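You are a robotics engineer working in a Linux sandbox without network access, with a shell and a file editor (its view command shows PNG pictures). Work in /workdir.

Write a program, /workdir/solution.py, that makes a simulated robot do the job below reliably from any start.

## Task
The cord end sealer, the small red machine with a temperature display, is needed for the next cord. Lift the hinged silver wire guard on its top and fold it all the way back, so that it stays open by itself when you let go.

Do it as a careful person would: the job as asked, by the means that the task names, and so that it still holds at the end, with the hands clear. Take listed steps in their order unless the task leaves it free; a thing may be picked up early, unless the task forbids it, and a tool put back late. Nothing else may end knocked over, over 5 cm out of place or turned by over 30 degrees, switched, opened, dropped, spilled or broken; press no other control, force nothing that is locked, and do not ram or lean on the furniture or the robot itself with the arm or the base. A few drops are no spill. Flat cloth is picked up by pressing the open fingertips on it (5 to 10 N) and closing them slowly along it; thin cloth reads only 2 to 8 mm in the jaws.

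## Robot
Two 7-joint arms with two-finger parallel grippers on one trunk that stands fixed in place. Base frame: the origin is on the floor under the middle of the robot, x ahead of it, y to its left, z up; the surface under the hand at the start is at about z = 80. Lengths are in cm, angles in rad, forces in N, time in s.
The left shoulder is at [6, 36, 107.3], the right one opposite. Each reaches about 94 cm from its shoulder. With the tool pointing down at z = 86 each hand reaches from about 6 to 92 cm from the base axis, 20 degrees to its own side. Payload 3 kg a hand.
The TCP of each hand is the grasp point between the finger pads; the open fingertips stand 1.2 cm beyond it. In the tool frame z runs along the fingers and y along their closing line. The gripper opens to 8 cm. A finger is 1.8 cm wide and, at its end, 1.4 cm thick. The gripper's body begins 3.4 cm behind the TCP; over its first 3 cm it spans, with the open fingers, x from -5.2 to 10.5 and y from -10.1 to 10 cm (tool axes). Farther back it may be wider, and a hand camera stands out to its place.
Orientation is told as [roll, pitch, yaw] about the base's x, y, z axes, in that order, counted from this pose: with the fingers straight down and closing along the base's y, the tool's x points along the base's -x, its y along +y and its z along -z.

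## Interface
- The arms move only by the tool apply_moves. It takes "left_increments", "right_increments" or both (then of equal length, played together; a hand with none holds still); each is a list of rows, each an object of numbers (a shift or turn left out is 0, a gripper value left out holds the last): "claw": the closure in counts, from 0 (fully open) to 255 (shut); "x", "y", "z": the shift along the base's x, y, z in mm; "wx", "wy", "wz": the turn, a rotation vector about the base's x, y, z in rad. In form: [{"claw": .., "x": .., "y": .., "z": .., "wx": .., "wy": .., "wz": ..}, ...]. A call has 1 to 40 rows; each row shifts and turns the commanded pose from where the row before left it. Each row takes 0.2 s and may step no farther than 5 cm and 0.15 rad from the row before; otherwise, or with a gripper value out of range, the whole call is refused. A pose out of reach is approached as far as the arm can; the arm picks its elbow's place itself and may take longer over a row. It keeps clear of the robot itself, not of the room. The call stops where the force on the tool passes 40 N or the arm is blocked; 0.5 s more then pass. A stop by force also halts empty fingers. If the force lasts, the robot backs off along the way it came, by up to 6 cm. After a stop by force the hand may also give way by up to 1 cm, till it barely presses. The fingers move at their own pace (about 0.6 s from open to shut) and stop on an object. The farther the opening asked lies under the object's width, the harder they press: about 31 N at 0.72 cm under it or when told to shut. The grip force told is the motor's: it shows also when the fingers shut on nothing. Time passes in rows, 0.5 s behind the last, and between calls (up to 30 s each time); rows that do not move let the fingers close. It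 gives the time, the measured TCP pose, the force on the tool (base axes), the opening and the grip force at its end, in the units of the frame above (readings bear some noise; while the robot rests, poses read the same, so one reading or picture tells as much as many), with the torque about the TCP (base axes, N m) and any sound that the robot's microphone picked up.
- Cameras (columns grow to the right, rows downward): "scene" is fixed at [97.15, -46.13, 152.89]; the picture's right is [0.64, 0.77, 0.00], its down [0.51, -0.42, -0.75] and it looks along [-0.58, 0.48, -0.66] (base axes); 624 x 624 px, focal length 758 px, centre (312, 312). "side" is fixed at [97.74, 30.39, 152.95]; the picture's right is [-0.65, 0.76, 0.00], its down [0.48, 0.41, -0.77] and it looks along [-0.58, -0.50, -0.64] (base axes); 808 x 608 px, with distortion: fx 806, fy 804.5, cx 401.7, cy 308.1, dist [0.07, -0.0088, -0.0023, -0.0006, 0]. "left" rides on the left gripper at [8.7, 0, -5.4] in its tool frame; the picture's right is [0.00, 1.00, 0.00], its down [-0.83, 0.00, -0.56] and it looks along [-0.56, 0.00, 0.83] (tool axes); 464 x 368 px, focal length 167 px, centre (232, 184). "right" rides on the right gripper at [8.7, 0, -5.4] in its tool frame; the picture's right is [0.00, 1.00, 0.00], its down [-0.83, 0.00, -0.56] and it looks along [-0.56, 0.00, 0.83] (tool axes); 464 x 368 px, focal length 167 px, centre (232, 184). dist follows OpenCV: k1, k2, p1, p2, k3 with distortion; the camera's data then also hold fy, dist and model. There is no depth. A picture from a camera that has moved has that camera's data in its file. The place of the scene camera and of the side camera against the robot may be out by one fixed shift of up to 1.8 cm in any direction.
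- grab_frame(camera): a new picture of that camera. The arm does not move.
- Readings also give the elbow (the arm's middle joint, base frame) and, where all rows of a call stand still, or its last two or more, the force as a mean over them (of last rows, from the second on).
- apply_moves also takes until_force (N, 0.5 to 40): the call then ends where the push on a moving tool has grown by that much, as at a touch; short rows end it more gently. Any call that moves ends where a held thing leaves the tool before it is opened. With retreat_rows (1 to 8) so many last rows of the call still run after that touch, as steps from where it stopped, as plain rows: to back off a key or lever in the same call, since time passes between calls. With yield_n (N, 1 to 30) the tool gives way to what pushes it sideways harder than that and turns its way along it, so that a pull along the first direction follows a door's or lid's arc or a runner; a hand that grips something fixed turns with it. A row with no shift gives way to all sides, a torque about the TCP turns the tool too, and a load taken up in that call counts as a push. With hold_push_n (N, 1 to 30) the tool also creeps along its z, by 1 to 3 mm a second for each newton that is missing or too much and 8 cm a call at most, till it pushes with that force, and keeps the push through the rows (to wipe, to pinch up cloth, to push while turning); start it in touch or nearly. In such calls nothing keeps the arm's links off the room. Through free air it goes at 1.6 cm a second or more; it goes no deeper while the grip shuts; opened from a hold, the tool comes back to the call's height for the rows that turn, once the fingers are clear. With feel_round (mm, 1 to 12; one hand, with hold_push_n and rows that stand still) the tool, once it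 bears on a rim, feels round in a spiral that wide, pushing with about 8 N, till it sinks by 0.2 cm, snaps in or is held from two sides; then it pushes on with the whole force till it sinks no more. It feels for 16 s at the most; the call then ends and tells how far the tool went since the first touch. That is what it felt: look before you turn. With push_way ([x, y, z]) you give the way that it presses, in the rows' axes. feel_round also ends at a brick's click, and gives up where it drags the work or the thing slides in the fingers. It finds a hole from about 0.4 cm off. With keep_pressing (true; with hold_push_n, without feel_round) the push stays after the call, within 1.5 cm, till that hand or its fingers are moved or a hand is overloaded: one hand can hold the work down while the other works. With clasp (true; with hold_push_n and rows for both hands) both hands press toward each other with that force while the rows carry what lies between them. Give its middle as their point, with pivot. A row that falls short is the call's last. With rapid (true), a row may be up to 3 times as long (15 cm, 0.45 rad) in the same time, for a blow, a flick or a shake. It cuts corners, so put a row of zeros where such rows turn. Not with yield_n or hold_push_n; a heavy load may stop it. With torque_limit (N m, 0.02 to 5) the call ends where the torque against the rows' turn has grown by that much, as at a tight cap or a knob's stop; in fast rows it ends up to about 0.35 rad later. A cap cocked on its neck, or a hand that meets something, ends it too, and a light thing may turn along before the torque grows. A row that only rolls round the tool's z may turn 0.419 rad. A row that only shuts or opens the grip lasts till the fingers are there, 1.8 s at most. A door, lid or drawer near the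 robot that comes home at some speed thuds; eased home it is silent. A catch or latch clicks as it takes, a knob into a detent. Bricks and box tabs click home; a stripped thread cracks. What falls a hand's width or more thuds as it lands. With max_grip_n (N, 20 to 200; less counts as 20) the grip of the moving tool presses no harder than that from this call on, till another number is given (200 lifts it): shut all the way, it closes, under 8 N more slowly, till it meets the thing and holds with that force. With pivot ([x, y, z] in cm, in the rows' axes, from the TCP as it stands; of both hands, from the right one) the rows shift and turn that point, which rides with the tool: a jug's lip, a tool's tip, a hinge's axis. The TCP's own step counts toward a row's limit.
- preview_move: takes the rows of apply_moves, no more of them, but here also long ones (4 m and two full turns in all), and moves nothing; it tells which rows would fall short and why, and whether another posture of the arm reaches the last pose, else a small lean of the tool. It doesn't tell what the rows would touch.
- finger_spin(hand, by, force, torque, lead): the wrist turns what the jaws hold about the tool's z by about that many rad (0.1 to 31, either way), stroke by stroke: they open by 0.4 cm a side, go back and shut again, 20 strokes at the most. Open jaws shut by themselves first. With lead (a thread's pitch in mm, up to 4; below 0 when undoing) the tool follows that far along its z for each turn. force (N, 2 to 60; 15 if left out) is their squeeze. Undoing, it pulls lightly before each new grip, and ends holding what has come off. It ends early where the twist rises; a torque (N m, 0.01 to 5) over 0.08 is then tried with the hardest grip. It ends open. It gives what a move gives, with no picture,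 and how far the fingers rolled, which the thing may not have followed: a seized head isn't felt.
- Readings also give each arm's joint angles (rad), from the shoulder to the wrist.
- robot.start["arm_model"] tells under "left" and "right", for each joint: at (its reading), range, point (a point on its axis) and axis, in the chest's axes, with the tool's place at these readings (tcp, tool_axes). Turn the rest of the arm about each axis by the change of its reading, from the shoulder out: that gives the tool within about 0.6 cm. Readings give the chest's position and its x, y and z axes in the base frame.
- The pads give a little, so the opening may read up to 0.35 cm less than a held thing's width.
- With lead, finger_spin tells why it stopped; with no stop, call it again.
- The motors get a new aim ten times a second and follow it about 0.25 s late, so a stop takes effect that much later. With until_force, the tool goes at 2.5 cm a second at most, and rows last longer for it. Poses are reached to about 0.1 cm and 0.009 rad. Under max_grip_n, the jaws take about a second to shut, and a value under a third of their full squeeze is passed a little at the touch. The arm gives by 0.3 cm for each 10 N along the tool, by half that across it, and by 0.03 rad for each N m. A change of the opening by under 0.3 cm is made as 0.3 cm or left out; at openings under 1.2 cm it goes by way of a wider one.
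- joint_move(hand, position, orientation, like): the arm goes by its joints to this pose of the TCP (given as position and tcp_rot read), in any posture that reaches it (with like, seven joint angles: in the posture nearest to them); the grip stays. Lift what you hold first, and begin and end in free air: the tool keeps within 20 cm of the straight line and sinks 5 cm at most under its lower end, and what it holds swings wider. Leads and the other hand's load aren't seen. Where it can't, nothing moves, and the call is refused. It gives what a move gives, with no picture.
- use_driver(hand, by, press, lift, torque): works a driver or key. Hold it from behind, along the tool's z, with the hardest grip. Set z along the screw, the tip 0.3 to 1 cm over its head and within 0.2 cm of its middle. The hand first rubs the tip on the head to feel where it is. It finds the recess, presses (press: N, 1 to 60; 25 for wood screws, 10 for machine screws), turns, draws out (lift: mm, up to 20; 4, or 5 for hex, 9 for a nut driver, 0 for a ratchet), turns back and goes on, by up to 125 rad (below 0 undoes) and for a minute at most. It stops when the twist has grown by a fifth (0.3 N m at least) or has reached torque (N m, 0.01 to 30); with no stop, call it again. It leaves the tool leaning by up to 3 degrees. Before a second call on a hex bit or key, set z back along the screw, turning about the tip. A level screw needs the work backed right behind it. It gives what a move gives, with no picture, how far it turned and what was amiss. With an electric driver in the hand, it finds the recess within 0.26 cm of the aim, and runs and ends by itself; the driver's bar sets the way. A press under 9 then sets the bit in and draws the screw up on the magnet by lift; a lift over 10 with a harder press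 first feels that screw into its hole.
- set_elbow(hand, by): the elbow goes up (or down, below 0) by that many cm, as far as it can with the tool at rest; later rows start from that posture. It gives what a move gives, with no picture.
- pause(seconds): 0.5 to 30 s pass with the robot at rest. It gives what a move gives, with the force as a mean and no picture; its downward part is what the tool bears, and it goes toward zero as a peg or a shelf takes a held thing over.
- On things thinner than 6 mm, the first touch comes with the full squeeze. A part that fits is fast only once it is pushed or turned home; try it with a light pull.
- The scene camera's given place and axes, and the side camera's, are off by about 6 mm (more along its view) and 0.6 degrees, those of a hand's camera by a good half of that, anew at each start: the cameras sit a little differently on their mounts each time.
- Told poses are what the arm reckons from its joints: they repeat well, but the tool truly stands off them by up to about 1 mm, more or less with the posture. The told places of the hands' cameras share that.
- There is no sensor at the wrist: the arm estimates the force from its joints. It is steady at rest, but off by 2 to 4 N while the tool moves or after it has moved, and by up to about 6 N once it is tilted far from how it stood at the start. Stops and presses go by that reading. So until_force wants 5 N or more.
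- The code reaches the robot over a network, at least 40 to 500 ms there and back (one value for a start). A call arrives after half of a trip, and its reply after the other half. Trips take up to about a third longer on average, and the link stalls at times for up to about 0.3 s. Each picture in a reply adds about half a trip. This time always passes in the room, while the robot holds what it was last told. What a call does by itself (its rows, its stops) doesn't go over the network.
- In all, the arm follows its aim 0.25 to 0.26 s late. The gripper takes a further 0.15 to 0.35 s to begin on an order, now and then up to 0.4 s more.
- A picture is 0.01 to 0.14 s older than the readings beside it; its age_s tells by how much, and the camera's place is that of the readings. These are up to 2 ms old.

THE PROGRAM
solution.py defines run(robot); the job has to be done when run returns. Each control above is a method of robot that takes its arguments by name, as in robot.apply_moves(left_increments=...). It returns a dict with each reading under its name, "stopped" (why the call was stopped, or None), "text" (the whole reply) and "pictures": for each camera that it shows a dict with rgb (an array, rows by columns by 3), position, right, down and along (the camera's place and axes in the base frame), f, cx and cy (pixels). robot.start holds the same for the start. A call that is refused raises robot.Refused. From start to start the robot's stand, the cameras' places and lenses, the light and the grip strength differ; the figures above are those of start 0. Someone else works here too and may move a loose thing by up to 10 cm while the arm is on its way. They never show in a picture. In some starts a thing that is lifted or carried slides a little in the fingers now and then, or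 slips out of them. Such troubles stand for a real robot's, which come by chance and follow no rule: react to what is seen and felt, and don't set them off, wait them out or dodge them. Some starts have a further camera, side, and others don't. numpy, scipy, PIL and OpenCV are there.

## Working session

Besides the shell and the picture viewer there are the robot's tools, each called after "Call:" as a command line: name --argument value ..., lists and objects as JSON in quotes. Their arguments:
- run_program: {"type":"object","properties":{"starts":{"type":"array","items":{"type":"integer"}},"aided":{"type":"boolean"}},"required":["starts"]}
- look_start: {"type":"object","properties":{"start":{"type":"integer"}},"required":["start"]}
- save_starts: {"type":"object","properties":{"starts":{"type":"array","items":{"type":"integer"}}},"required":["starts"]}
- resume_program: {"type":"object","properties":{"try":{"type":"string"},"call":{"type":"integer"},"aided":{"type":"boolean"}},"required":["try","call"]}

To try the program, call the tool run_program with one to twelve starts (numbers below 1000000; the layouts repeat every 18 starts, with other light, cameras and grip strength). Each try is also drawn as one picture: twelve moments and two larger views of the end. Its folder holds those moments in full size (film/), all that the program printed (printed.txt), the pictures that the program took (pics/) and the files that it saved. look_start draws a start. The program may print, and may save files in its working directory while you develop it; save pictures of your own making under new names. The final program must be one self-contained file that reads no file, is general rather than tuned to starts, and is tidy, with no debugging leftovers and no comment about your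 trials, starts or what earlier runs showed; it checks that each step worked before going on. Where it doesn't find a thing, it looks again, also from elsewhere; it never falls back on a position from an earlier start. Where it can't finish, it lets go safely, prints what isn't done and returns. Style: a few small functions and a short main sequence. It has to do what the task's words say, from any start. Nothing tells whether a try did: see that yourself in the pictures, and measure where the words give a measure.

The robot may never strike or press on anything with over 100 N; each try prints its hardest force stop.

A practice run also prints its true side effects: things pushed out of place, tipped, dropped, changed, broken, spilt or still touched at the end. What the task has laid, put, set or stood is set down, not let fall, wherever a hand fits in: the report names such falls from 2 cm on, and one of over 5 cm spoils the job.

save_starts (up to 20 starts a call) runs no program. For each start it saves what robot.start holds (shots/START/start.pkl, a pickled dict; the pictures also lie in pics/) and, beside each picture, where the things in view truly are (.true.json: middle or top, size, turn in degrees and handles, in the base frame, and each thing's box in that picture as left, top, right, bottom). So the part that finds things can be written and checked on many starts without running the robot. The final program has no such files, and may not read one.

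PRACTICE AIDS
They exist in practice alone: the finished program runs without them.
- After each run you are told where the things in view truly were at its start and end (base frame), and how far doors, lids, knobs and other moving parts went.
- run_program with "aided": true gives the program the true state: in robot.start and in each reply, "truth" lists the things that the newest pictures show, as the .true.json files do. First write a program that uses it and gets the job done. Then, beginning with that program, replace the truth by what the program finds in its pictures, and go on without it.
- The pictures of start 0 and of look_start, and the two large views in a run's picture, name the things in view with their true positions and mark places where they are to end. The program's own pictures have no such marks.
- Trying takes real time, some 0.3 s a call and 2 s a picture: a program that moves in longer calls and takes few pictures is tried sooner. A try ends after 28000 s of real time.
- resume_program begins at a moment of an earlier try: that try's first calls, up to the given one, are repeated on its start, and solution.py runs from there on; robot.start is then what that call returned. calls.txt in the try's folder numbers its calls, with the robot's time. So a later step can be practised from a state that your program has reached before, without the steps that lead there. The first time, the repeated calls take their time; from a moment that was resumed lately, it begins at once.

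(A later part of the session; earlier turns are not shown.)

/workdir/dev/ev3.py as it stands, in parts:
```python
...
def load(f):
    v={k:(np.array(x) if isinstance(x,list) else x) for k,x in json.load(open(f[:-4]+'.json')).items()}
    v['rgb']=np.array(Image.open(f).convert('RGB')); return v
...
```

Call:
run_program --starts '[21,22,23,24,25,26,27,28,29,30,31,32]'

```text
start 21: the program ran to its end; ended at 58 s after 29 calls; force stops 0; side effects: none; picture: runs/011_start21/film.png
truly, at the start (base frame, cm): sealer's wire guard middle [74.8, 2.5, 88.2], turned to -0.0 degrees (shut 0.0, open 105.0); press lever middle [78.0, -25.5, 107.0], turned to -0.0 degrees (shut 0.0, open 72.0); press ram middle [74.5, -22.0, 93.0], slid to 0.0 (shut -0.1, open 2.4); scale's ZERO key middle [66.3, 23.7, 83.8], slid to -0.0 (shut 0.0, open 0.4); scale's gram and metre key middle [66.3, 20.9, 83.8], slid to -0.0 (shut 0.0, open 0.4); scale's ON key middle [66.3, 26.5, 83.8], slid to -0.0 (shut 0.0, open 0.4); pliers middle [64.2, -26.6, 80.8], turned -87.0 degrees; scale pan middle [77.9, 27.5, 84.1], slid to -0.0 (shut -0.2, open 0.8); cord scale middle [74.5, 27.5, 81.5], turned -90.0 degrees; sealer's switch middle [68.2, -0.4, 85.8], slid to 0.0 (shut 0.0, open 1.6); winder's crank middle [75.0, -45.2, 88.6], turned to -0.0 degrees (shut 0.0, open 360.0); counter's reset key middle [66.7, -46.5, 84.2], slid to -0.0 (shut 0.0, open 0.4)
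truly, at the end (base frame, cm): sealer's wire guard middle [85.5, 2.5, 91.8], turned to 105.0 degrees (shut 0.0, open 105.0); sealer's switch middle [68.2, -0.4, 85.8], slid to 0.0 (shut 0.0, open 1.6); press lever middle [78.0, -25.5, 107.0], turned to -0.0 degrees (shut 0.0, open 72.0); scale's gram and metre key middle [66.3, 20.9, 83.8], slid to -0.0 (shut 0.0, open 0.4); scale's ZERO key middle [66.3, 23.7, 83.8], slid to -0.0 (shut 0.0, open 0.4); press ram middle [74.5, -22.0, 93.0], slid to 0.0 (shut -0.1, open 2.4); counter's reset key middle [66.7, -46.5, 84.2], slid to -0.0 (shut 0.0, open 0.4); scale's ON key middle [66.3, 26.5, 83.8], slid to -0.0 (shut 0.0, open 0.4); pliers middle [64.2, -26.6, 80.8], turned -87.0 degrees; winder's crank middle [75.0, -45.2, 88.6], turned to -0.0 degrees (shut 0.0, open 360.0)
truly, parts that move: sealer's wire guard turns from 0 (shut) to 105 (open) degrees: -0 at the start, -0 to 105 on the way, 105 at the end; press lever turns from 0 (shut) to 72 (open) degrees: -0 at the start, -0 to -0 on the way, -0 at the end; press ram slides from -1 (shut) to 24 (open) mm: 0 at the start, 0 to 0 on the way, 0 at the end; scale's ZERO key slides from 0 (shut) to 4 (open) mm: -0 at the start, -0 to -0 on the way, -0 at the end; scale's gram and metre key slides from 0 (shut) to 4 (open) mm: -0 at the start, -0 to -0 on the way, -0 at the end; scale's ON key slides from 0 (shut) to 4 (open) mm: -0 at the start, -0 to -0 on the way, -0 at the end; scale pan slides from -2 (shut) to 8 (open) mm: -0 at the start, -0 to -0 on the way, -0 at the end; sealer's switch slides from 0 (shut) to 16 (open) mm: 0 at the start, 0 to 0 on the way, 0 at the end
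The guard is folded all the way back and stays open.

start 22: the program ran to its end; ended at 55 s after 29 calls; force stops 0; side effects: none; picture: runs/011_start22/film.png
truly, at the start (base frame, cm): sealer's wire guard middle [69.8, -7.5, 88.2], turned to -0.0 degrees (shut 0.0, open 105.0); press lever middle [73.0, -35.5, 107.0], turned to -0.0 degrees (shut 0.0, open 72.0); scale's ZERO key middle [61.3, 13.7, 83.8], slid to -0.0 (shut 0.0, open 0.4); scale's ON key middle [61.3, 16.5, 83.8], slid to -0.0 (shut 0.0, open 0.4); scale's gram and metre key middle [61.3, 10.9, 83.8], slid to -0.0 (shut 0.0, open 0.4); press ram middle [69.5, -32.0, 93.0], slid to 0.0 (shut -0.1, open 2.4); scale pan middle [72.9, 17.5, 84.1], slid to -0.0 (shut -0.2, open 0.8); cord scale middle [69.5, 17.5, 81.5], turned -90.0 degrees; sealer's switch middle [63.2, -10.4, 85.8], slid to 0.0 (shut 0.0, open 1.6); pliers middle [59.2, -36.6, 80.8], turned -87.0 degrees; winder's crank middle [70.0, -55.2, 88.6], turned to -0.0 degrees (shut 0.0, open 360.0); jig's thumb screw middle [90.5, 9.6, 85.8], turned to 0.0 degrees (shut 0.0, open 90.0); counter's reset key middle [61.7, -56.5, 84.2], slid to -0.0 (shut 0.0, open 0.4); jig's sliding post middle [90.6, 10.5, 82.9], slid to 0.0 (shut 0.0, open 8.0); bracelet jig middle [90.5, 14.5, 83.1], turned -90.0 degrees
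truly, at the end (base frame, cm): sealer's wire guard middle [80.5, -7.5, 91.8], turned to 105.0 degrees (shut 0.0, open 105.0); sealer's switch middle [63.2, -10.4, 85.8], slid to 0.0 (shut 0.0, open 1.6); scale's gram and metre key middle [61.3, 10.9, 83.8], slid to -0.0 (shut 0.0, open 0.4); scale's ON key middle [61.3, 16.5, 83.8], slid to -0.0 (shut 0.0, open 0.4); scale's ZERO key middle [61.3, 13.7, 83.8], slid to -0.0 (shut 0.0, open 0.4); press ram middle [69.5, -32.0, 93.0], slid to 0.0 (shut -0.1, open 2.4); press lever middle [73.0, -35.5, 107.0], turned to -0.0 degrees (shut 0.0, open 72.0); cord scale middle [69.5, 17.5, 81.5], turned -90.0 degrees; pliers middle [59.2, -36.6, 80.8], turned -87.0 degrees; scale pan middle [72.9, 17.5, 84.1], slid to -0.0 (shut -0.2, open 0.8); pink camouflage cord spool middle [62.9, 66.8, 85.9], turned -63.0 degrees
truly, parts that move: sealer's wire guard turns from 0 (shut) to 105 (open) degrees: -0 at the start, -0 to 105 on the way, 105 at the end; press lever turns from 0 (shut) to 72 (open) degrees: -0 at the start, -0 to -0 on the way, -0 at the end; scale's ZERO key slides from 0 (shut) to 4 (open) mm: -0 at the start, -0 to -0 on the way, -0 at the end; scale's ON key slides from 0 (shut) to 4 (open) mm: -0 at the start, -0 to -0 on the way, -0 at the end; scale's gram and metre key slides from 0 (shut) to 4 (open) mm: -0 at the start, -0 to -0 on the way, -0 at the end; press ram slides from -1 (shut) to 24 (open) mm: 0 at the start, 0 to 0 on the way, 0 at the end; scale pan slides from -2 (shut) to 8 (open) mm: -0 at the start, -0 to -0 on the way, -0 at the end; sealer's switch slides from 0 (shut) to 16 (open) mm: 0 at the start, 0 to 0 on the way, 0 at the end
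The guard is folded all the way back and stays open.

start 23: the program ran to its end; ended at 56 s after 29 calls; force stops 0; side effects: none; picture: runs/011_start23/film.png
truly, at the start (base frame, cm): sealer's wire guard middle [64.8, -2.5, 88.2], turned to -0.0 degrees (shut 0.0, open 105.0); press lever middle [68.0, -30.5, 107.0], turned to -0.0 degrees (shut 0.0, open 72.0); press ram middle [64.5, -27.0, 93.0], slid to 0.0 (shut -0.1, open 2.4); pliers middle [54.2, -31.6, 80.8], turned -87.0 degrees; winder's crank middle [65.0, -50.2, 88.6], turned to -0.0 degrees (shut 0.0, open 360.0); sealer's switch middle [58.2, -5.4, 85.8], slid to 0.0 (shut 0.0, open 1.6); counter's reset key middle [56.7, -51.5, 84.2], slid to -0.0 (shut 0.0, open 0.4); scale pan middle [67.9, 22.5, 84.1], slid to -0.0 (shut -0.2, open 0.8); scale's ON key middle [56.3, 21.5, 83.8], slid to -0.0 (shut 0.0, open 0.4); scale's ZERO key middle [56.3, 18.7, 83.8], slid to -0.0 (shut 0.0, open 0.4); scale's gram and metre key middle [56.3, 15.9, 83.8], slid to -0.0 (shut 0.0, open 0.4); cord scale middle [64.5, 22.5, 81.5], turned -90.0 degrees; jig's thumb screw middle [85.5, 14.6, 85.8], turned to 0.0 degrees (shut 0.0, open 90.0); jig's sliding post middle [85.6, 15.5, 82.9], slid to 0.0 (shut 0.0, open 8.0); bracelet jig middle [85.5, 19.5, 83.1], turned -90.0 degrees; red and white cord length middle [88.0, -14.5, 80.2]
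truly, at the end (base frame, cm): sealer's wire guard middle [75.5, -2.5, 91.8], turned to 105.0 degrees (shut 0.0, open 105.0); sealer's switch middle [58.2, -5.4, 85.8], slid to 0.0 (shut 0.0, open 1.6); scale's gram and metre key middle [56.3, 15.9, 83.8], slid to -0.0 (shut 0.0, open 0.4); scale's ZERO key middle [56.3, 18.7, 83.8], slid to -0.0 (shut 0.0, open 0.4); press ram middle [64.5, -27.0, 93.0], slid to 0.0 (shut -0.1, open 2.4); press lever middle [68.0, -30.5, 107.0], turned to -0.0 degrees (shut 0.0, open 72.0); scale's ON key middle [56.3, 21.5, 83.8], slid to -0.0 (shut 0.0, open 0.4); pliers middle [54.2, -31.6, 80.8], turned -87.0 degrees; cord scale middle [64.5, 22.5, 81.5], turned -90.0 degrees; scale pan middle [67.9, 22.5, 84.1], slid to -0.0 (shut -0.2, open 0.8)
truly, parts that move: sealer's wire guard turns from 0 (shut) to 105 (open) degrees: -0 at the start, -0 to 105 on the way, 105 at the end; press lever turns from 0 (shut) to 72 (open) degrees: -0 at the start, -0 to -0 on the way, -0 at the end; press ram slides from -1 (shut) to 24 (open) mm: 0 at the start, 0 to 0 on the way, 0 at the end; winder's crank turns from 0 (shut) to 360 (open) degrees: -0 at the start, -0 to -0 on the way, -0 at the end; sealer's switch slides from 0 (shut) to 16 (open) mm: 0 at the start, 0 to 0 on the way, 0 at the end; counter's reset key slides from 0 (shut) to 4 (open) mm: -0 at the start, -0 to -0 on the way, -0 at the end; scale pan slides from -2 (shut) to 8 (open) mm: -0 at the start, -0 to -0 on the way, -0 at the end; scale's ON key slides from 0 (shut) to 4 (open) mm: -0 at the start, -0 to -0 on the way, -0 at the end
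The guard is folded all the way back and stays open.

start 24: the program ran to its end; ended at 60 s after 29 calls; force stops 0; side effects: none; picture: runs/011_start24/film.png
truly, at the start (base frame, cm): sealer's wire guard middle [69.8, -2.5, 88.2], turned to -0.0 degrees (shut 0.0, open 105.0); press lever middle [73.0, -30.5, 107.0], turned to -0.0 degrees (shut 0.0, open 72.0); press ram middle [69.5, -27.0, 93.0], slid to 0.0 (shut -0.1, open 2.4); scale's ZERO key middle [61.3, 18.7, 83.8], slid to -0.0 (shut 0.0, open 0.4); scale's ON key middle [61.3, 21.5, 83.8], slid to -0.0 (shut 0.0, open 0.4); scale's gram and metre key middle [61.3, 15.9, 83.8], slid to -0.0 (shut 0.0, open 0.4); scale pan middle [72.9, 22.5, 84.1], slid to -0.0 (shut -0.2, open 0.8); cord scale middle [69.5, 22.5, 81.5], turned -90.0 degrees; pliers middle [59.2, -31.6, 80.8], turned -87.0 degrees; sealer's switch middle [63.2, -5.4, 85.8], slid to 0.0 (shut 0.0, open 1.6); jig's thumb screw middle [90.5, 14.6, 85.8], turned to 0.0 degrees (shut 0.0, open 90.0); jig's sliding post middle [90.6, 15.5, 82.9], slid to 0.0 (shut 0.0, open 8.0); bracelet jig middle [90.5, 19.5, 83.1], turned -90.0 degrees; winder's crank middle [70.0, -50.2, 88.6], turned to -0.0 degrees (shut 0.0, open 360.0); counter's reset key middle [61.7, -51.5, 84.2], slid to -0.0 (shut 0.0, open 0.4); grey weighing dish middle [89.0, 42.0, 80.9], turned -90.0 degrees
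truly, at the end (base frame, cm): sealer's wire guard middle [80.5, -2.5, 91.8], turned to 105.0 degrees (shut 0.0, open 105.0); sealer's switch middle [63.2, -5.4, 85.8], slid to 0.0 (shut 0.0, open 1.6); scale's ON key middle [61.3, 21.5, 83.8], slid to -0.0 (shut 0.0, open 0.4); scale's ZERO key middle [61.3, 18.7, 83.8], slid to -0.0 (shut 0.0, open 0.4); scale's gram and metre key middle [61.3, 15.9, 83.8], slid to -0.0 (shut 0.0, open 0.4); press ram middle [69.5, -27.0, 93.0], slid to 0.0 (shut -0.1, open 2.4); cord scale middle [69.5, 22.5, 81.5], turned -90.0 degrees; press lever middle [73.0, -30.5, 107.0], turned to -0.0 degrees (shut 0.0, open 72.0); scale pan middle [72.9, 22.5, 84.1], slid to -0.0 (shut -0.2, open 0.8); pliers middle [59.2, -31.6, 80.8], turned -87.0 degrees
truly, parts that move: sealer's wire guard turns from 0 (shut) to 105 (open) degrees: -0 at the start, -0 to 105 on the way, 105 at the end; press lever turns from 0 (shut) to 72 (open) degrees: -0 at the start, -0 to -0 on the way, -0 at the end; press ram slides from -1 (shut) to 24 (open) mm: 0 at the start, 0 to 0 on the way, 0 at the end; scale's ZERO key slides from 0 (shut) to 4 (open) mm: -0 at the start, -0 to -0 on the way, -0 at the end; scale's ON key slides from 0 (shut) to 4 (open) mm: -0 at the start, -0 to -0 on the way, -0 at the end; scale's gram and metre key slides from 0 (shut) to 4 (open) mm: -0 at the start, -0 to -0 on the way, -0 at the end; scale pan slides from -2 (shut) to 8 (open) mm: -0 at the start, -0 to -0 on the way, -0 at the end; sealer's switch slides from 0 (shut) to 16 (open) mm: 0 at the start, 0 to 0 on the way, 0 at the end
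The guard is folded all the way back and stays open.

start 25: the program ran to its end; ended at 63 s after 30 calls; force stops 0; side effects: none; picture: runs/011_start25/film.png
truly, at the start (base frame, cm): sealer's wire guard middle [74.8, 2.5, 88.2], turned to -0.0 degrees (shut 0.0, open 105.0); press lever middle [78.0, -25.5, 107.0], turned to -0.0 degrees (shut 0.0, open 72.0); press ram middle [74.5, -22.0, 93.0], slid to 0.0 (shut -0.1, open 2.4); pliers middle [64.2, -26.6, 80.8], turned -87.0 degrees; scale's ON key middle [66.3, 26.5, 83.8], slid to -0.0 (shut 0.0, open 0.4); scale's ZERO key middle [66.3, 23.7, 83.8], slid to -0.0 (shut 0.0, open 0.4); scale's gram and metre key middle [66.3, 20.9, 83.8], slid to -0.0 (shut 0.0, open 0.4); sealer's switch middle [68.2, -0.4, 85.8], slid to 0.0 (shut 0.0, open 1.6); scale pan middle [77.9, 27.5, 84.1], slid to -0.0 (shut -0.2, open 0.8); cord scale middle [74.5, 27.5, 81.5], turned -90.0 degrees; counter's reset key middle [66.7, -46.5, 84.2], slid to -0.0 (shut 0.0, open 0.4); winder's crank middle [75.0, -45.2, 88.6], turned to -0.0 degrees (shut 0.0, open 360.0)
truly, at the end (base frame, cm): sealer's wire guard middle [85.5, 2.5, 91.8], turned to 105.0 degrees (shut 0.0, open 105.0); sealer's switch middle [68.2, -0.4, 85.8], slid to 0.0 (shut 0.0, open 1.6); press lever middle [78.0, -25.5, 107.0], turned to -0.0 degrees (shut 0.0, open 72.0); counter's reset key middle [66.7, -46.5, 84.2], slid to -0.0 (shut 0.0, open 0.4); pliers middle [64.2, -26.6, 80.8], turned -87.0 degrees; press ram middle [74.5, -22.0, 93.0], slid to 0.0 (shut -0.1, open 2.4); scale's gram and metre key middle [66.3, 20.9, 83.8], slid to -0.0 (shut 0.0, open 0.4); winder's crank middle [75.0, -45.2, 88.6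], turned to -0.0 degrees (shut 0.0, open 360.0); scale's ZERO key middle [66.3, 23.7, 83.8], slid to -0.0 (shut 0.0, open 0.4); scale's ON key middle [66.3, 26.5, 83.8], slid to -0.0 (shut 0.0, open 0.4)
truly, parts that move: sealer's wire guard turns from 0 (shut) to 105 (open) degrees: -0 at the start, -0 to 105 on the way, 105 at the end; press lever turns from 0 (shut) to 72 (open) degrees: -0 at the start, -0 to -0 on the way, -0 at the end; press ram slides from -1 (shut) to 24 (open) mm: 0 at the start, 0 to 0 on the way, 0 at the end; scale's ON key slides from 0 (shut) to 4 (open) mm: -0 at the start, -0 to -0 on the way, -0 at the end; scale's ZERO key slides from 0 (shut) to 4 (open) mm: -0 at the start, -0 to -0 on the way, -0 at the end; scale's gram and metre key slides from 0 (shut) to 4 (open) mm: -0 at the start, -0 to -0 on the way, -0 at the end; sealer's switch slides from 0 (shut) to 16 (open) mm: 0 at the start, 0 to 0 on the way, 0 at the end; scale pan slides from -2 (shut) to 8 (open) mm: -0 at the start, -0 to -0 on the way, -0 at the end
The guard is folded all the way back and stays open.

start 26: the program ran to its end; ended at 52 s after 29 calls; force stops 0; side effects: none; picture: runs/011_start26/film.png
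truly, at the start (base frame, cm): sealer's wire guard middle [69.8, -7.5, 88.2], turned to -0.0 degrees (shut 0.0, open 105.0); press lever middle [73.0, -35.5, 107.0], turned to -0.0 degrees (shut 0.0, open 72.0); press ram middle [69.5, -32.0, 93.0], slid to 0.0 (shut -0.1, open 2.4); sealer's switch middle [63.2, -10.4, 85.8], slid to 0.0 (shut 0.0, open 1.6); pliers middle [59.2, -36.6, 80.8], turned -87.0 degrees; scale's ON key middle [61.3, 16.5, 83.8], slid to -0.0 (shut 0.0, open 0.4); scale's ZERO key middle [61.3, 13.7, 83.8], slid to -0.0 (shut 0.0, open 0.4); scale's gram and metre key middle [61.3, 10.9, 83.8], slid to -0.0 (shut 0.0, open 0.4); winder's crank middle [70.0, -55.2, 88.6], turned to -0.0 degrees (shut 0.0, open 360.0); counter's reset key middle [61.7, -56.5, 84.2], slid to -0.0 (shut 0.0, open 0.4); scale pan middle [72.9, 17.5, 84.1], slid to -0.0 (shut -0.2, open 0.8); cord scale middle [69.5, 17.5, 81.5], turned -90.0 degrees
truly, at the end (base frame, cm): sealer's wire guard middle [80.5, -7.5, 91.8], turned to 105.0 degrees (shut 0.0, open 105.0); sealer's switch middle [63.2, -10.4, 85.8], slid to 0.0 (shut 0.0, open 1.6); scale's gram and metre key middle [61.3, 10.9, 83.8], slid to -0.0 (shut 0.0, open 0.4); scale's ZERO key middle [61.3, 13.7, 83.8], slid to -0.0 (shut 0.0, open 0.4); press ram middle [69.5, -32.0, 93.0], slid to 0.0 (shut -0.1, open 2.4); scale's ON key middle [61.3, 16.5, 83.8], slid to -0.0 (shut 0.0, open 0.4); press lever middle [73.0, -35.5, 107.0], turned to -0.0 degrees (shut 0.0, open 72.0); pliers middle [59.2, -36.6, 80.8], turned -87.0 degrees; cord scale middle [69.5, 17.5, 81.5], turned -90.0 degrees
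truly, parts that move: sealer's wire guard turns from 0 (shut) to 105 (open) degrees: -0 at the start, -0 to 105 on the way, 105 at the end; press lever turns from 0 (shut) to 72 (open) degrees: -0 at the start, -0 to -0 on the way, -0 at the end; press ram slides from -1 (shut) to 24 (open) mm: 0 at the start, 0 to 0 on the way, 0 at the end; sealer's switch slides from 0 (shut) to 16 (open) mm: 0 at the start, 0 to 0 on the way, 0 at the end; scale's ON key slides from 0 (shut) to 4 (open) mm: -0 at the start, -0 to -0 on the way, -0 at the end; scale's ZERO key slides from 0 (shut) to 4 (open) mm: -0 at the start, -0 to -0 on the way, -0 at the end; scale's gram and metre key slides from 0 (shut) to 4 (open) mm: -0 at the start, -0 to -0 on the way, -0 at the end; winder's crank turns from 0 (shut) to 360 (open) degrees: -0 at the start, -0 to -0 on the way, -0 at the end
The guard is folded all the way back and stays open.

start 27: the program ran to its end; ended at 58 s after 29 calls; force stops 0; side effects: none; picture: runs/011_start27/film.png
truly, at the start (base frame, cm): sealer's wire guard middle [64.8, -2.5, 88.2], turned to -0.0 degrees (shut 0.0, open 105.0); press lever middle [68.0, -30.5, 107.0], turned to -0.0 degrees (shut 0.0, open 72.0); press ram middle [64.5, -27.0, 93.0], slid to 0.0 (shut -0.1, open 2.4); scale's gram and metre key middle [56.3, 15.9, 83.8], slid to -0.0 (shut 0.0, open 0.4); scale's ZERO key middle [56.3, 18.7, 83.8], slid to -0.0 (shut 0.0, open 0.4); scale's ON key middle [56.3, 21.5, 83.8], slid to -0.0 (shut 0.0, open 0.4); sealer's switch middle [58.2, -5.4, 85.8], slid to 0.0 (shut 0.0, open 1.6); pliers middle [54.2, -31.6, 80.8], turned -87.0 degrees; scale pan middle [67.9, 22.5, 84.1], slid to -0.0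 (shut -0.2, open 0.8); cord scale middle [64.5, 22.5, 81.5], turned -90.0 degrees; jig's thumb screw middle [85.5, 14.6, 85.8], turned to 0.0 degrees (shut 0.0, open 90.0); winder's crank middle [65.0, -50.2, 88.6], turned to -0.0 degrees (shut 0.0, open 360.0); counter's reset key middle [56.7, -51.5, 84.2], slid to -0.0 (shut 0.0, open 0.4); jig's sliding post middle [85.6, 15.5, 82.9], slid to 0.0 (shut 0.0, open 8.0)
truly, at the end (base frame, cm): sealer's wire guard middle [75.5, -2.5, 91.8], turned to 105.0 degrees (shut 0.0, open 105.0); sealer's switch middle [58.2, -5.4, 85.8], slid to 0.0 (shut 0.0, open 1.6); scale's gram and metre key middle [56.3, 15.9, 83.8], slid to -0.0 (shut 0.0, open 0.4); scale's ON key middle [56.3, 21.5, 83.8], slid to -0.0 (shut 0.0, open 0.4); scale's ZERO key middle [56.3, 18.7, 83.8], slid to -0.0 (shut 0.0, open 0.4); press ram middle [64.5, -27.0, 93.0], slid to 0.0 (shut -0.1, open 2.4); press lever middle [68.0, -30.5, 107.0], turned to -0.0 degrees (shut 0.0, open 72.0); scale pan middle [67.9, 22.5, 84.1], slid to -0.0 (shut -0.2, open 0.8); cord scale middle [64.5, 22.5, 81.5], turned -90.0 degrees; pliers middle [54.2, -31.6, 80.8], turned -87.0 degrees
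truly, parts that move: sealer's wire guard turns from 0 (shut) to 105 (open) degrees: -0 at the start, -0 to 105 on the way, 105 at the end; press lever turns from 0 (shut) to 72 (open) degrees: -0 at the start, -0 to -0 on the way, -0 at the end; press ram slides from -1 (shut) to 24 (open) mm: 0 at the start, 0 to 0 on the way, 0 at the end; scale's gram and metre key slides from 0 (shut) to 4 (open) mm: -0 at the start, -0 to -0 on the way, -0 at the end; scale's ZERO key slides from 0 (shut) to 4 (open) mm: -0 at the start, -0 to -0 on the way, -0 at the end; scale's ON key slides from 0 (shut) to 4 (open) mm: -0 at the start, -0 to -0 on the way, -0 at the end; sealer's switch slides from 0 (shut) to 16 (open) mm: 0 at the start, 0 to 0 on the way, 0 at the end; scale pan slides from -2 (shut) to 8 (open) mm: -0 at the start, -0 to -0 on the way, -0 at the end
The guard is folded all the way back and stays open.

start 28: the program ran to its end; ended at 52 s after 29 calls; force stops 0; side effects: none; picture: runs/011_start28/film.png
truly, at the start (base frame, cm): sealer's wire guard middle [69.8, -2.5, 88.2], turned to -0.0 degrees (shut 0.0, open 105.0); press lever middle [73.0, -30.5, 107.0], turned to -0.0 degrees (shut 0.0, open 72.0); press ram middle [69.5, -27.0, 93.0], slid to 0.0 (shut -0.1, open 2.4); scale's ON key middle [61.3, 21.5, 83.8], slid to -0.0 (shut 0.0, open 0.4); scale's ZERO key middle [61.3, 18.7, 83.8], slid to -0.0 (shut 0.0, open 0.4); scale's gram and metre key middle [61.3, 15.9, 83.8], slid to -0.0 (shut 0.0, open 0.4); winder's crank middle [70.0, -50.2, 88.6], turned to -0.0 degrees (shut 0.0, open 360.0); pliers middle [59.2, -31.6, 80.8], turned -87.0 degrees; scale pan middle [72.9, 22.5, 84.1], slid to -0.0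 (shut -0.2, open 0.8); cord scale middle [69.5, 22.5, 81.5], turned -90.0 degrees; counter's reset key middle [61.7, -51.5, 84.2], slid to -0.0 (shut 0.0, open 0.4); sealer's switch middle [63.2, -5.4, 85.8], slid to 0.0 (shut 0.0, open 1.6)
truly, at the end (base frame, cm): sealer's wire guard middle [80.5, -2.5, 91.8], turned to 105.0 degrees (shut 0.0, open 105.0); sealer's switch middle [63.2, -5.4, 85.8], slid to 0.0 (shut 0.0, open 1.6); scale's gram and metre key middle [61.3, 15.9, 83.8], slid to -0.0 (shut 0.0, open 0.4); scale's ON key middle [61.3, 21.5, 83.8], slid to -0.0 (shut 0.0, open 0.4); scale's ZERO key middle [61.3, 18.7, 83.8], slid to -0.0 (shut 0.0, open 0.4); press ram middle [69.5, -27.0, 93.0], slid to 0.0 (shut -0.1, open 2.4); press lever middle [73.0, -30.5, 107.0], turned to -0.0 degrees (shut 0.0, open 72.0); cord scale middle [69.5, 22.5, 81.5], turned -90.0 degrees; pliers middle [59.2, -31.6, 80.8], turned -87.0 degrees; scale pan middle [72.9, 22.5, 84.1], slid to -0.0 (shut -0.2, open 0.8)
truly, parts that move: sealer's wire guard turns from 0 (shut) to 105 (open) degrees: -0 at the start, -0 to 105 on the way, 105 at the end; press lever turns from 0 (shut) to 72 (open) degrees: -0 at the start, -0 to -0 on the way, -0 at the end; press ram slides from -1 (shut) to 24 (open) mm: 0 at the start, 0 to 0 on the way, 0 at the end; scale's ON key slides from 0 (shut) to 4 (open) mm: -0 at the start, -0 to -0 on the way, -0 at the end; scale's ZERO key slides from 0 (shut) to 4 (open) mm: -0 at the start, -0 to -0 on the way, -0 at the end; scale's gram and metre key slides from 0 (shut) to 4 (open) mm: -0 at the start, -0 to -0 on the way, -0 at the end; winder's crank turns from 0 (shut) to 360 (open) degrees: -0 at the start, -0 to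 -0 on the way, -0 at the end; scale pan slides from -2 (shut) to 8 (open) mm: -0 at the start, -0 to -0 on the way, -0 at the end
The guard is folded all the way back and stays open.

start 29: the program ran to its end; ended at 58 s after 29 calls; force stops 0; side effects: none; picture: runs/011_start29/film.png
truly, at the start (base frame, cm): sealer's wire guard middle [74.8, 2.5, 88.2], turned to -0.0 degrees (shut 0.0, open 105.0); press lever middle [78.0, -25.5, 107.0], turned to -0.0 degrees (shut 0.0, open 72.0); press ram middle [74.5, -22.0, 93.0], slid to 0.0 (shut -0.1, open 2.4); scale's ON key middle [66.3, 26.5, 83.8], slid to -0.0 (shut 0.0, open 0.4); scale's ZERO key middle [66.3, 23.7, 83.8], slid to -0.0 (shut 0.0, open 0.4); scale's gram and metre key middle [66.3, 20.9, 83.8], slid to -0.0 (shut 0.0, open 0.4); scale pan middle [77.9, 27.5, 84.1], slid to -0.0 (shut -0.2, open 0.8); cord scale middle [74.5, 27.5, 81.5], turned -90.0 degrees; pliers middle [64.2, -26.6, 80.8], turned -87.0 degrees; winder's crank middle [75.0, -45.2, 88.6], turned to -0.0 degrees (shut 0.0, open 360.0); counter's reset key middle [66.7, -46.5, 84.2], slid to -0.0 (shut 0.0, open 0.4); sealer's switch middle [68.2, -0.4, 85.8], slid to 0.0 (shut 0.0, open 1.6)
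truly, at the end (base frame, cm): sealer's wire guard middle [85.5, 2.5, 91.8], turned to 105.0 degrees (shut 0.0, open 105.0); sealer's switch middle [68.2, -0.4, 85.8], slid to 0.0 (shut 0.0, open 1.6); press lever middle [78.0, -25.5, 107.0], turned to -0.0 degrees (shut 0.0, open 72.0); scale's gram and metre key middle [66.3, 20.9, 83.8], slid to -0.0 (shut 0.0, open 0.4); scale's ZERO key middle [66.3, 23.7, 83.8], slid to -0.0 (shut 0.0, open 0.4); press ram middle [74.5, -22.0, 93.0], slid to 0.0 (shut -0.1, open 2.4); scale's ON key middle [66.3, 26.5, 83.8], slid to -0.0 (shut 0.0, open 0.4); counter's reset key middle [66.7, -46.5, 84.2], slid to -0.0 (shut 0.0, open 0.4); pliers middle [64.2, -26.6, 80.8], turned -87.0 degrees; winder's crank middle [75.0, -45.2, 88.6], turned to -0.0 degrees (shut 0.0, open 360.0)
truly, parts that move: sealer's wire guard turns from 0 (shut) to 105 (open) degrees: -0 at the start, -0 to 105 on the way, 105 at the end; press lever turns from 0 (shut) to 72 (open) degrees: -0 at the start, -0 to -0 on the way, -0 at the end; press ram slides from -1 (shut) to 24 (open) mm: 0 at the start, 0 to 0 on the way, 0 at the end; scale's ON key slides from 0 (shut) to 4 (open) mm: -0 at the start, -0 to -0 on the way, -0 at the end; scale's ZERO key slides from 0 (shut) to 4 (open) mm: -0 at the start, -0 to -0 on the way, -0 at the end; scale's gram and metre key slides from 0 (shut) to 4 (open) mm: -0 at the start, -0 to -0 on the way, -0 at the end; scale pan slides from -2 (shut) to 8 (open) mm: -0 at the start, -0 to -0 on the way, -0 at the end; winder's crank turns from 0 (shut) to 360 (open) degrees: -0 at the start, -0 to -0 on the way, -0 at the end
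The guard is folded all the way back and stays open.

start 30: the program ran to its end; ended at 52 s after 29 calls; force stops 0; side effects: none; picture: runs/011_start30/film.png
truly, at the start (base frame, cm): sealer's wire guard middle [64.8, -2.5, 88.2], turned to -0.0 degrees (shut 0.0, open 105.0); press lever middle [68.0, -30.5, 107.0], turned to -0.0 degrees (shut 0.0, open 72.0); press ram middle [64.5, -27.0, 93.0], slid to 0.0 (shut -0.1, open 2.4); scale's ON key middle [56.3, 21.5, 83.8], slid to -0.0 (shut 0.0, open 0.4); scale's ZERO key middle [56.3, 18.7, 83.8], slid to -0.0 (shut 0.0, open 0.4); scale's gram and metre key middle [56.3, 15.9, 83.8], slid to -0.0 (shut 0.0, open 0.4); scale pan middle [67.9, 22.5, 84.1], slid to -0.0 (shut -0.2, open 0.8); cord scale middle [64.5, 22.5, 81.5], turned -90.0 degrees; sealer's switch middle [58.2, -5.4, 85.8], slid to 0.0 (shut 0.0, open 1.6); pliers middle [54.2, -31.6, 80.8], turned -87.0 degrees; winder's crank middle [65.0, -50.2, 88.6], turned to -0.0 degrees (shut 0.0, open 360.0); jig's thumb screw middle [85.5, 14.6, 85.8], turned to 0.0 degrees (shut 0.0, open 90.0); counter's reset key middle [56.7, -51.5, 84.2], slid to -0.0 (shut 0.0, open 0.4)
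truly, at the end (base frame, cm): sealer's wire guard middle [75.5, -2.5, 91.8], turned to 105.0 degrees (shut 0.0, open 105.0); sealer's switch middle [58.2, -5.4, 85.8], slid to 0.0 (shut 0.0, open 1.6); scale's gram and metre key middle [56.3, 15.9, 83.8], slid to -0.0 (shut 0.0, open 0.4); scale's ON key middle [56.3, 21.5, 83.8], slid to -0.0 (shut 0.0, open 0.4); press ram middle [64.5, -27.0, 93.0], slid to 0.0 (shut -0.1, open 2.4); scale's ZERO key middle [56.3, 18.7, 83.8], slid to -0.0 (shut 0.0, open 0.4); press lever middle [68.0, -30.5, 107.0], turned to -0.0 degrees (shut 0.0, open 72.0); scale pan middle [67.9, 22.5, 84.1], slid to -0.0 (shut -0.2, open 0.8); cord scale middle [64.5, 22.5, 81.5], turned -90.0 degrees; pliers middle [54.2, -31.6, 80.8], turned -87.0 degrees
truly, parts that move: sealer's wire guard turns from 0 (shut) to 105 (open) degrees: -0 at the start, -0 to 105 on the way, 105 at the end; press lever turns from 0 (shut) to 72 (open) degrees: -0 at the start, -0 to -0 on the way, -0 at the end; press ram slides from -1 (shut) to 24 (open) mm: 0 at the start, 0 to 0 on the way, 0 at the end; scale's ON key slides from 0 (shut) to 4 (open) mm: -0 at the start, -0 to -0 on the way, -0 at the end; scale's ZERO key slides from 0 (shut) to 4 (open) mm: -0 at the start, -0 to -0 on the way, -0 at the end; scale's gram and metre key slides from 0 (shut) to 4 (open) mm: -0 at the start, -0 to -0 on the way, -0 at the end; scale pan slides from -2 (shut) to 8 (open) mm: -0 at the start, -0 to -0 on the way, -0 at the end; sealer's switch slides from 0 (shut) to 16 (open) mm: 0 at the start, 0 to 0 on the way, 0 at the end
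The guard is folded all the way back and stays open.

start 31: the program ran to its end; ended at 65 s after 29 calls; force stops 0; side effects: none; picture: runs/011_start31/film.png
truly, at the start (base frame, cm): sealer's wire guard middle [69.8, -2.5, 88.2], turned to -0.0 degrees (shut 0.0, open 105.0); press lever middle [73.0, -30.5, 107.0], turned to -0.0 degrees (shut 0.0, open 72.0); press ram middle [69.5, -27.0, 93.0], slid to 0.0 (shut -0.1, open 2.4); scale's ON key middle [61.3, 21.5, 83.8], slid to -0.0 (shut 0.0, open 0.4); scale's ZERO key middle [61.3, 18.7, 83.8], slid to -0.0 (shut 0.0, open 0.4); scale's gram and metre key middle [61.3, 15.9, 83.8], slid to -0.0 (shut 0.0, open 0.4); pliers middle [59.2, -31.6, 80.8], turned -87.0 degrees; scale pan middle [72.9, 22.5, 84.1], slid to -0.0 (shut -0.2, open 0.8); cord scale middle [69.5, 22.5, 81.5], turned -90.0 degrees; winder's crank middle [70.0, -50.2, 88.6], turned to -0.0 degrees (shut 0.0, open 360.0); sealer's switch middle [63.2, -5.4, 85.8], slid to 0.0 (shut 0.0, open 1.6); counter's reset key middle [61.7, -51.5, 84.2], slid to -0.0 (shut 0.0, open 0.4)
truly, at the end (base frame, cm): sealer's wire guard middle [80.5, -2.5, 91.8], turned to 105.0 degrees (shut 0.0, open 105.0); sealer's switch middle [63.2, -5.4, 85.8], slid to 0.0 (shut 0.0, open 1.6); scale's gram and metre key middle [61.3, 15.9, 83.8], slid to -0.0 (shut 0.0, open 0.4); scale's ZERO key middle [61.3, 18.7, 83.8], slid to -0.0 (shut 0.0, open 0.4); scale's ON key middle [61.3, 21.5, 83.8], slid to -0.0 (shut 0.0, open 0.4); press ram middle [69.5, -27.0, 93.0], slid to 0.0 (shut -0.1, open 2.4); press lever middle [73.0, -30.5, 107.0], turned to -0.0 degrees (shut 0.0, open 72.0); pliers middle [59.2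, -31.6, 80.8], turned -87.0 degrees; cord scale middle [69.5, 22.5, 81.5], turned -90.0 degrees; scale pan middle [72.9, 22.5, 84.1], slid to -0.0 (shut -0.2, open 0.8)
truly, parts that move: sealer's wire guard turns from 0 (shut) to 105 (open) degrees: -0 at the start, -0 to 105 on the way, 105 at the end; press lever turns from 0 (shut) to 72 (open) degrees: -0 at the start, -0 to -0 on the way, -0 at the end; press ram slides from -1 (shut) to 24 (open) mm: 0 at the start, 0 to 0 on the way, 0 at the end; scale's ON key slides from 0 (shut) to 4 (open) mm: -0 at the start, -0 to -0 on the way, -0 at the end; scale's ZERO key slides from 0 (shut) to 4 (open) mm: -0 at the start, -0 to -0 on the way, -0 at the end; scale's gram and metre key slides from 0 (shut) to 4 (open) mm: -0 at the start, -0 to -0 on the way, -0 at the end; scale pan slides from -2 (shut) to 8 (open) mm: -0 at the start, -0 to -0 on the way, -0 at the end; winder's crank turns from 0 (shut) to 360 (open) degrees: -0 at the start, -0 to -0 on the way, -0 at the end
The guard is folded all the way back and stays open.

start 32: the program ran to its end; ended at 57 s after 30 calls; force stops 0; side effects: none; picture: runs/011_start32/film.png
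truly, at the start (base frame, cm): sealer's wire guard middle [74.8, 2.5, 88.2], turned to -0.0 degrees (shut 0.0, open 105.0); press lever middle [78.0, -25.5, 107.0], turned to -0.0 degrees (shut 0.0, open 72.0); scale's ON key middle [66.3, 26.5, 83.8], slid to -0.0 (shut 0.0, open 0.4); scale's ZERO key middle [66.3, 23.7, 83.8], slid to -0.0 (shut 0.0, open 0.4); press ram middle [74.5, -22.0, 93.0], slid to 0.0 (shut -0.1, open 2.4); scale's gram and metre key middle [66.3, 20.9, 83.8], slid to -0.0 (shut 0.0, open 0.4); pliers middle [64.2, -26.6, 80.8], turned -87.0 degrees; scale pan middle [77.9, 27.5, 84.1], slid to -0.0 (shut -0.2, open 0.8); cord scale middle [74.5, 27.5, 81.5], turned -90.0 degrees; sealer's switch middle [68.2, -0.4, 85.8], slid to 0.0 (shut 0.0, open 1.6); counter's reset key middle [66.7, -46.5, 84.2], slid to -0.0 (shut 0.0, open 0.4); winder's crank middle [75.0, -45.2, 88.6], turned to -0.0 degrees (shut 0.0, open 360.0)
truly, at the end (base frame, cm): sealer's wire guard middle [85.5, 2.5, 91.8], turned to 105.0 degrees (shut 0.0, open 105.0); sealer's switch middle [68.2, -0.4, 85.8], slid to 0.0 (shut 0.0, open 1.6); press lever middle [78.0, -25.5, 107.0], turned to -0.0 degrees (shut 0.0, open 72.0); counter's reset key middle [66.7, -46.5, 84.2], slid to -0.0 (shut 0.0, open 0.4); press ram middle [74.5, -22.0, 93.0], slid to 0.0 (shut -0.1, open 2.4); pliers middle [64.2, -26.6, 80.8], turned -87.0 degrees; scale's gram and metre key middle [66.3, 20.9, 83.8], slid to -0.0 (shut 0.0, open 0.4); winder's crank middle [75.0, -45.2, 88.6], turned to -0.0 degrees (shut 0.0, open 360.0); scale's ZERO key middle [66.3, 23.7, 83.8], slid to -0.0 (shut 0.0, open 0.4); scale's ON key middle [66.3, 26.5, 83.8], slid to -0.0 (shut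 0.0, open 0.4)
truly, parts that move: sealer's wire guard turns from 0 (shut) to 105 (open) degrees: -0 at the start, -0 to 105 on the way, 105 at the end; press lever turns from 0 (shut) to 72 (open) degrees: -0 at the start, -0 to -0 on the way, -0 at the end; scale's ON key slides from 0 (shut) to 4 (open) mm: -0 at the start, -0 to -0 on the way, -0 at the end; scale's ZERO key slides from 0 (shut) to 4 (open) mm: -0 at the start, -0 to -0 on the way, -0 at the end; press ram slides from -1 (shut) to 24 (open) mm: 0 at the start, 0 to 0 on the way, 0 at the end; scale's gram and metre key slides from 0 (shut) to 4 (open) mm: -0 at the start, -0 to -0 on the way, -0 at the end; scale pan slides from -2 (shut) to 8 (open) mm: -0 at the start, -0 to -0 on the way, -0 at the end; sealer's switch slides from 0 (shut) to 16 (open) mm: 0 at the start, 0 to 0 on the way, 0 at the end
The guard is folded all the way back and stays open.
```

View /workdir/runs/011_start23/film.png

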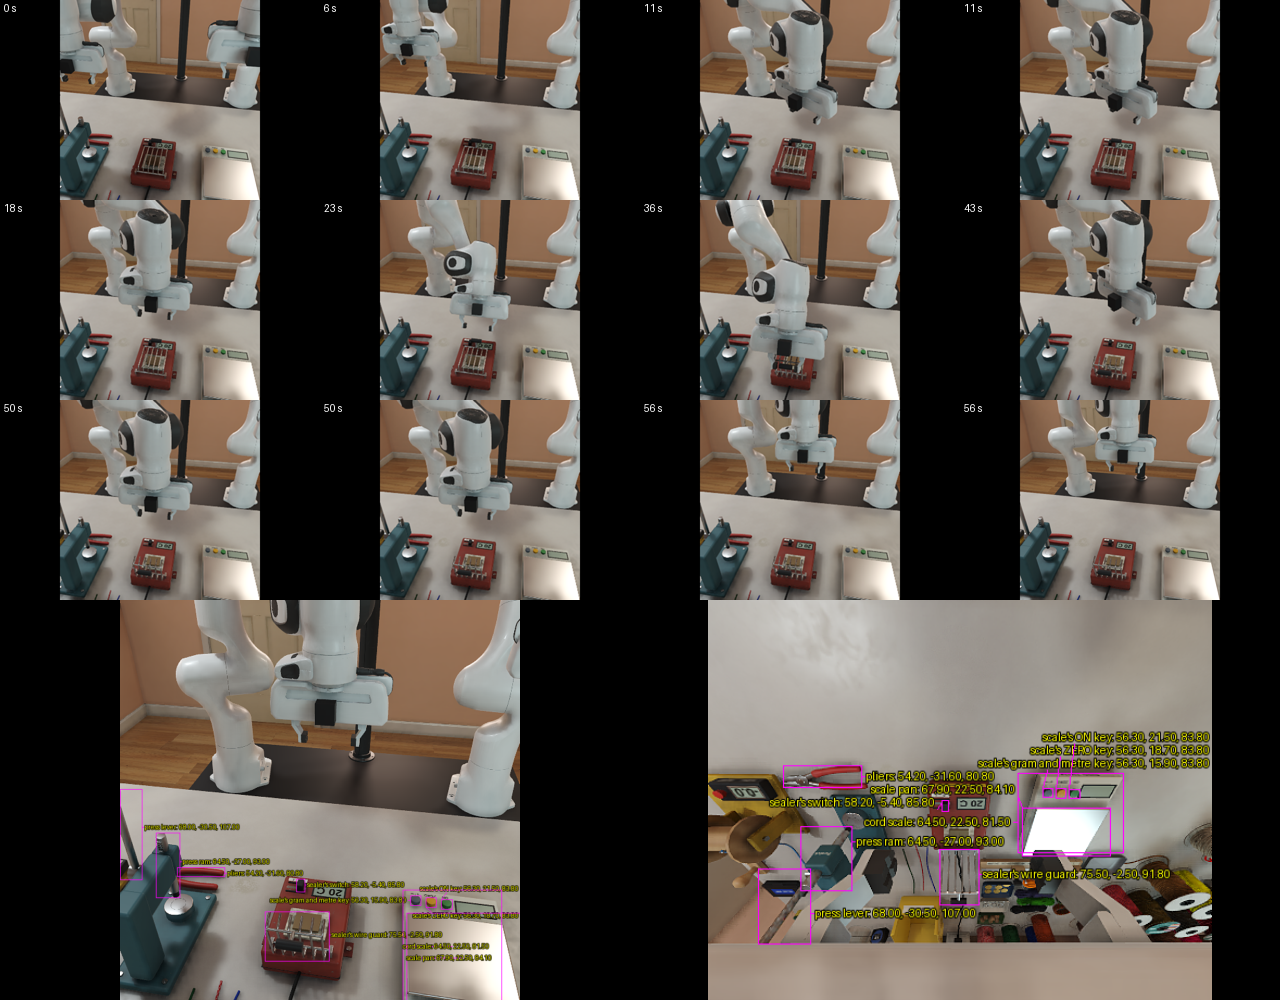

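```bash
cd /workdir && python3 - <<'E'
import pickle,glob,json,numpy as np
R=[]
for f in glob.glob('shots/*/start.pkl'):
    s=int(f.split('/')[1]); d=pickle.load(open(f,'rb'))
    th=[t for c in glob.glob(f'shots/{s}/pics/*.true.json') for t in json.load(open(c))['things'] if t['name']=='press lever'][0]
    R.append((np.round(np.array(d['right_position'])-th['centre'],1).tolist(),s,d['right_position'],d['right_tcp_rot'],d['left_position'],th.get('handles')))
R.sort(key=lambda r:-r[0][0])
for r in R[:8]: print(r)
print(max(np.abs(r[3]).max() for r in R))
E
```

```text
([-6.5, 8.1, 8.0], 1027, [61.52, -22.4, 115.03], [0.0, 0.0, 0.0], [58.84, 16.17, 111.57], [[68.0, -30.5, 115.0]])
([-7.9, 1.0, 12.5], 5, [60.14, -29.54, 119.51], [0.0, -0.002, 0.0], [56.12, 20.34, 119.63], [[68.0, -30.5, 115.0]])
([-8.2, 6.7, 8.7], 16, [64.76, -23.81, 115.68], [0.0, 0.002, 0.002], [47.01, 22.46, 116.95], [[73.0, -30.5, 115.0]])
([-8.4, -4.3, 13.3], 12, [59.57, -34.78, 120.3], [0.0, 0.0, 0.0], [54.19, 16.69, 115.49], [[68.0, -30.5, 115.0]])
([-8.5, 5.1, 13.6], 1038, [59.51, -25.41, 120.6], [0.0, 0.0, 0.0], [65.7, 21.75, 120.45], [[68.0, -30.5, 115.0]])
([-8.7, 9.4, 5.2], 1005, [59.27, -21.15, 112.21], [0.0, 0.0, 0.0], [53.93, 26.44, 112.74], [[68.0, -30.5, 115.0]])
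([-10.1, 9.3, 10.6], 1013, [57.94, -21.23, 117.59], [0.0, -0.002, 0.0], [63.51, 19.91, 114.54], [[68.0, -30.5, 115.0]])
([-10.7, 3.8, 8.0], 6, [62.27, -26.73, 114.99], [0.0, 0.0, 0.0], [53.36, 19.71, 112.52], [[73.0, -30.5, 115.0]])
0.005
```

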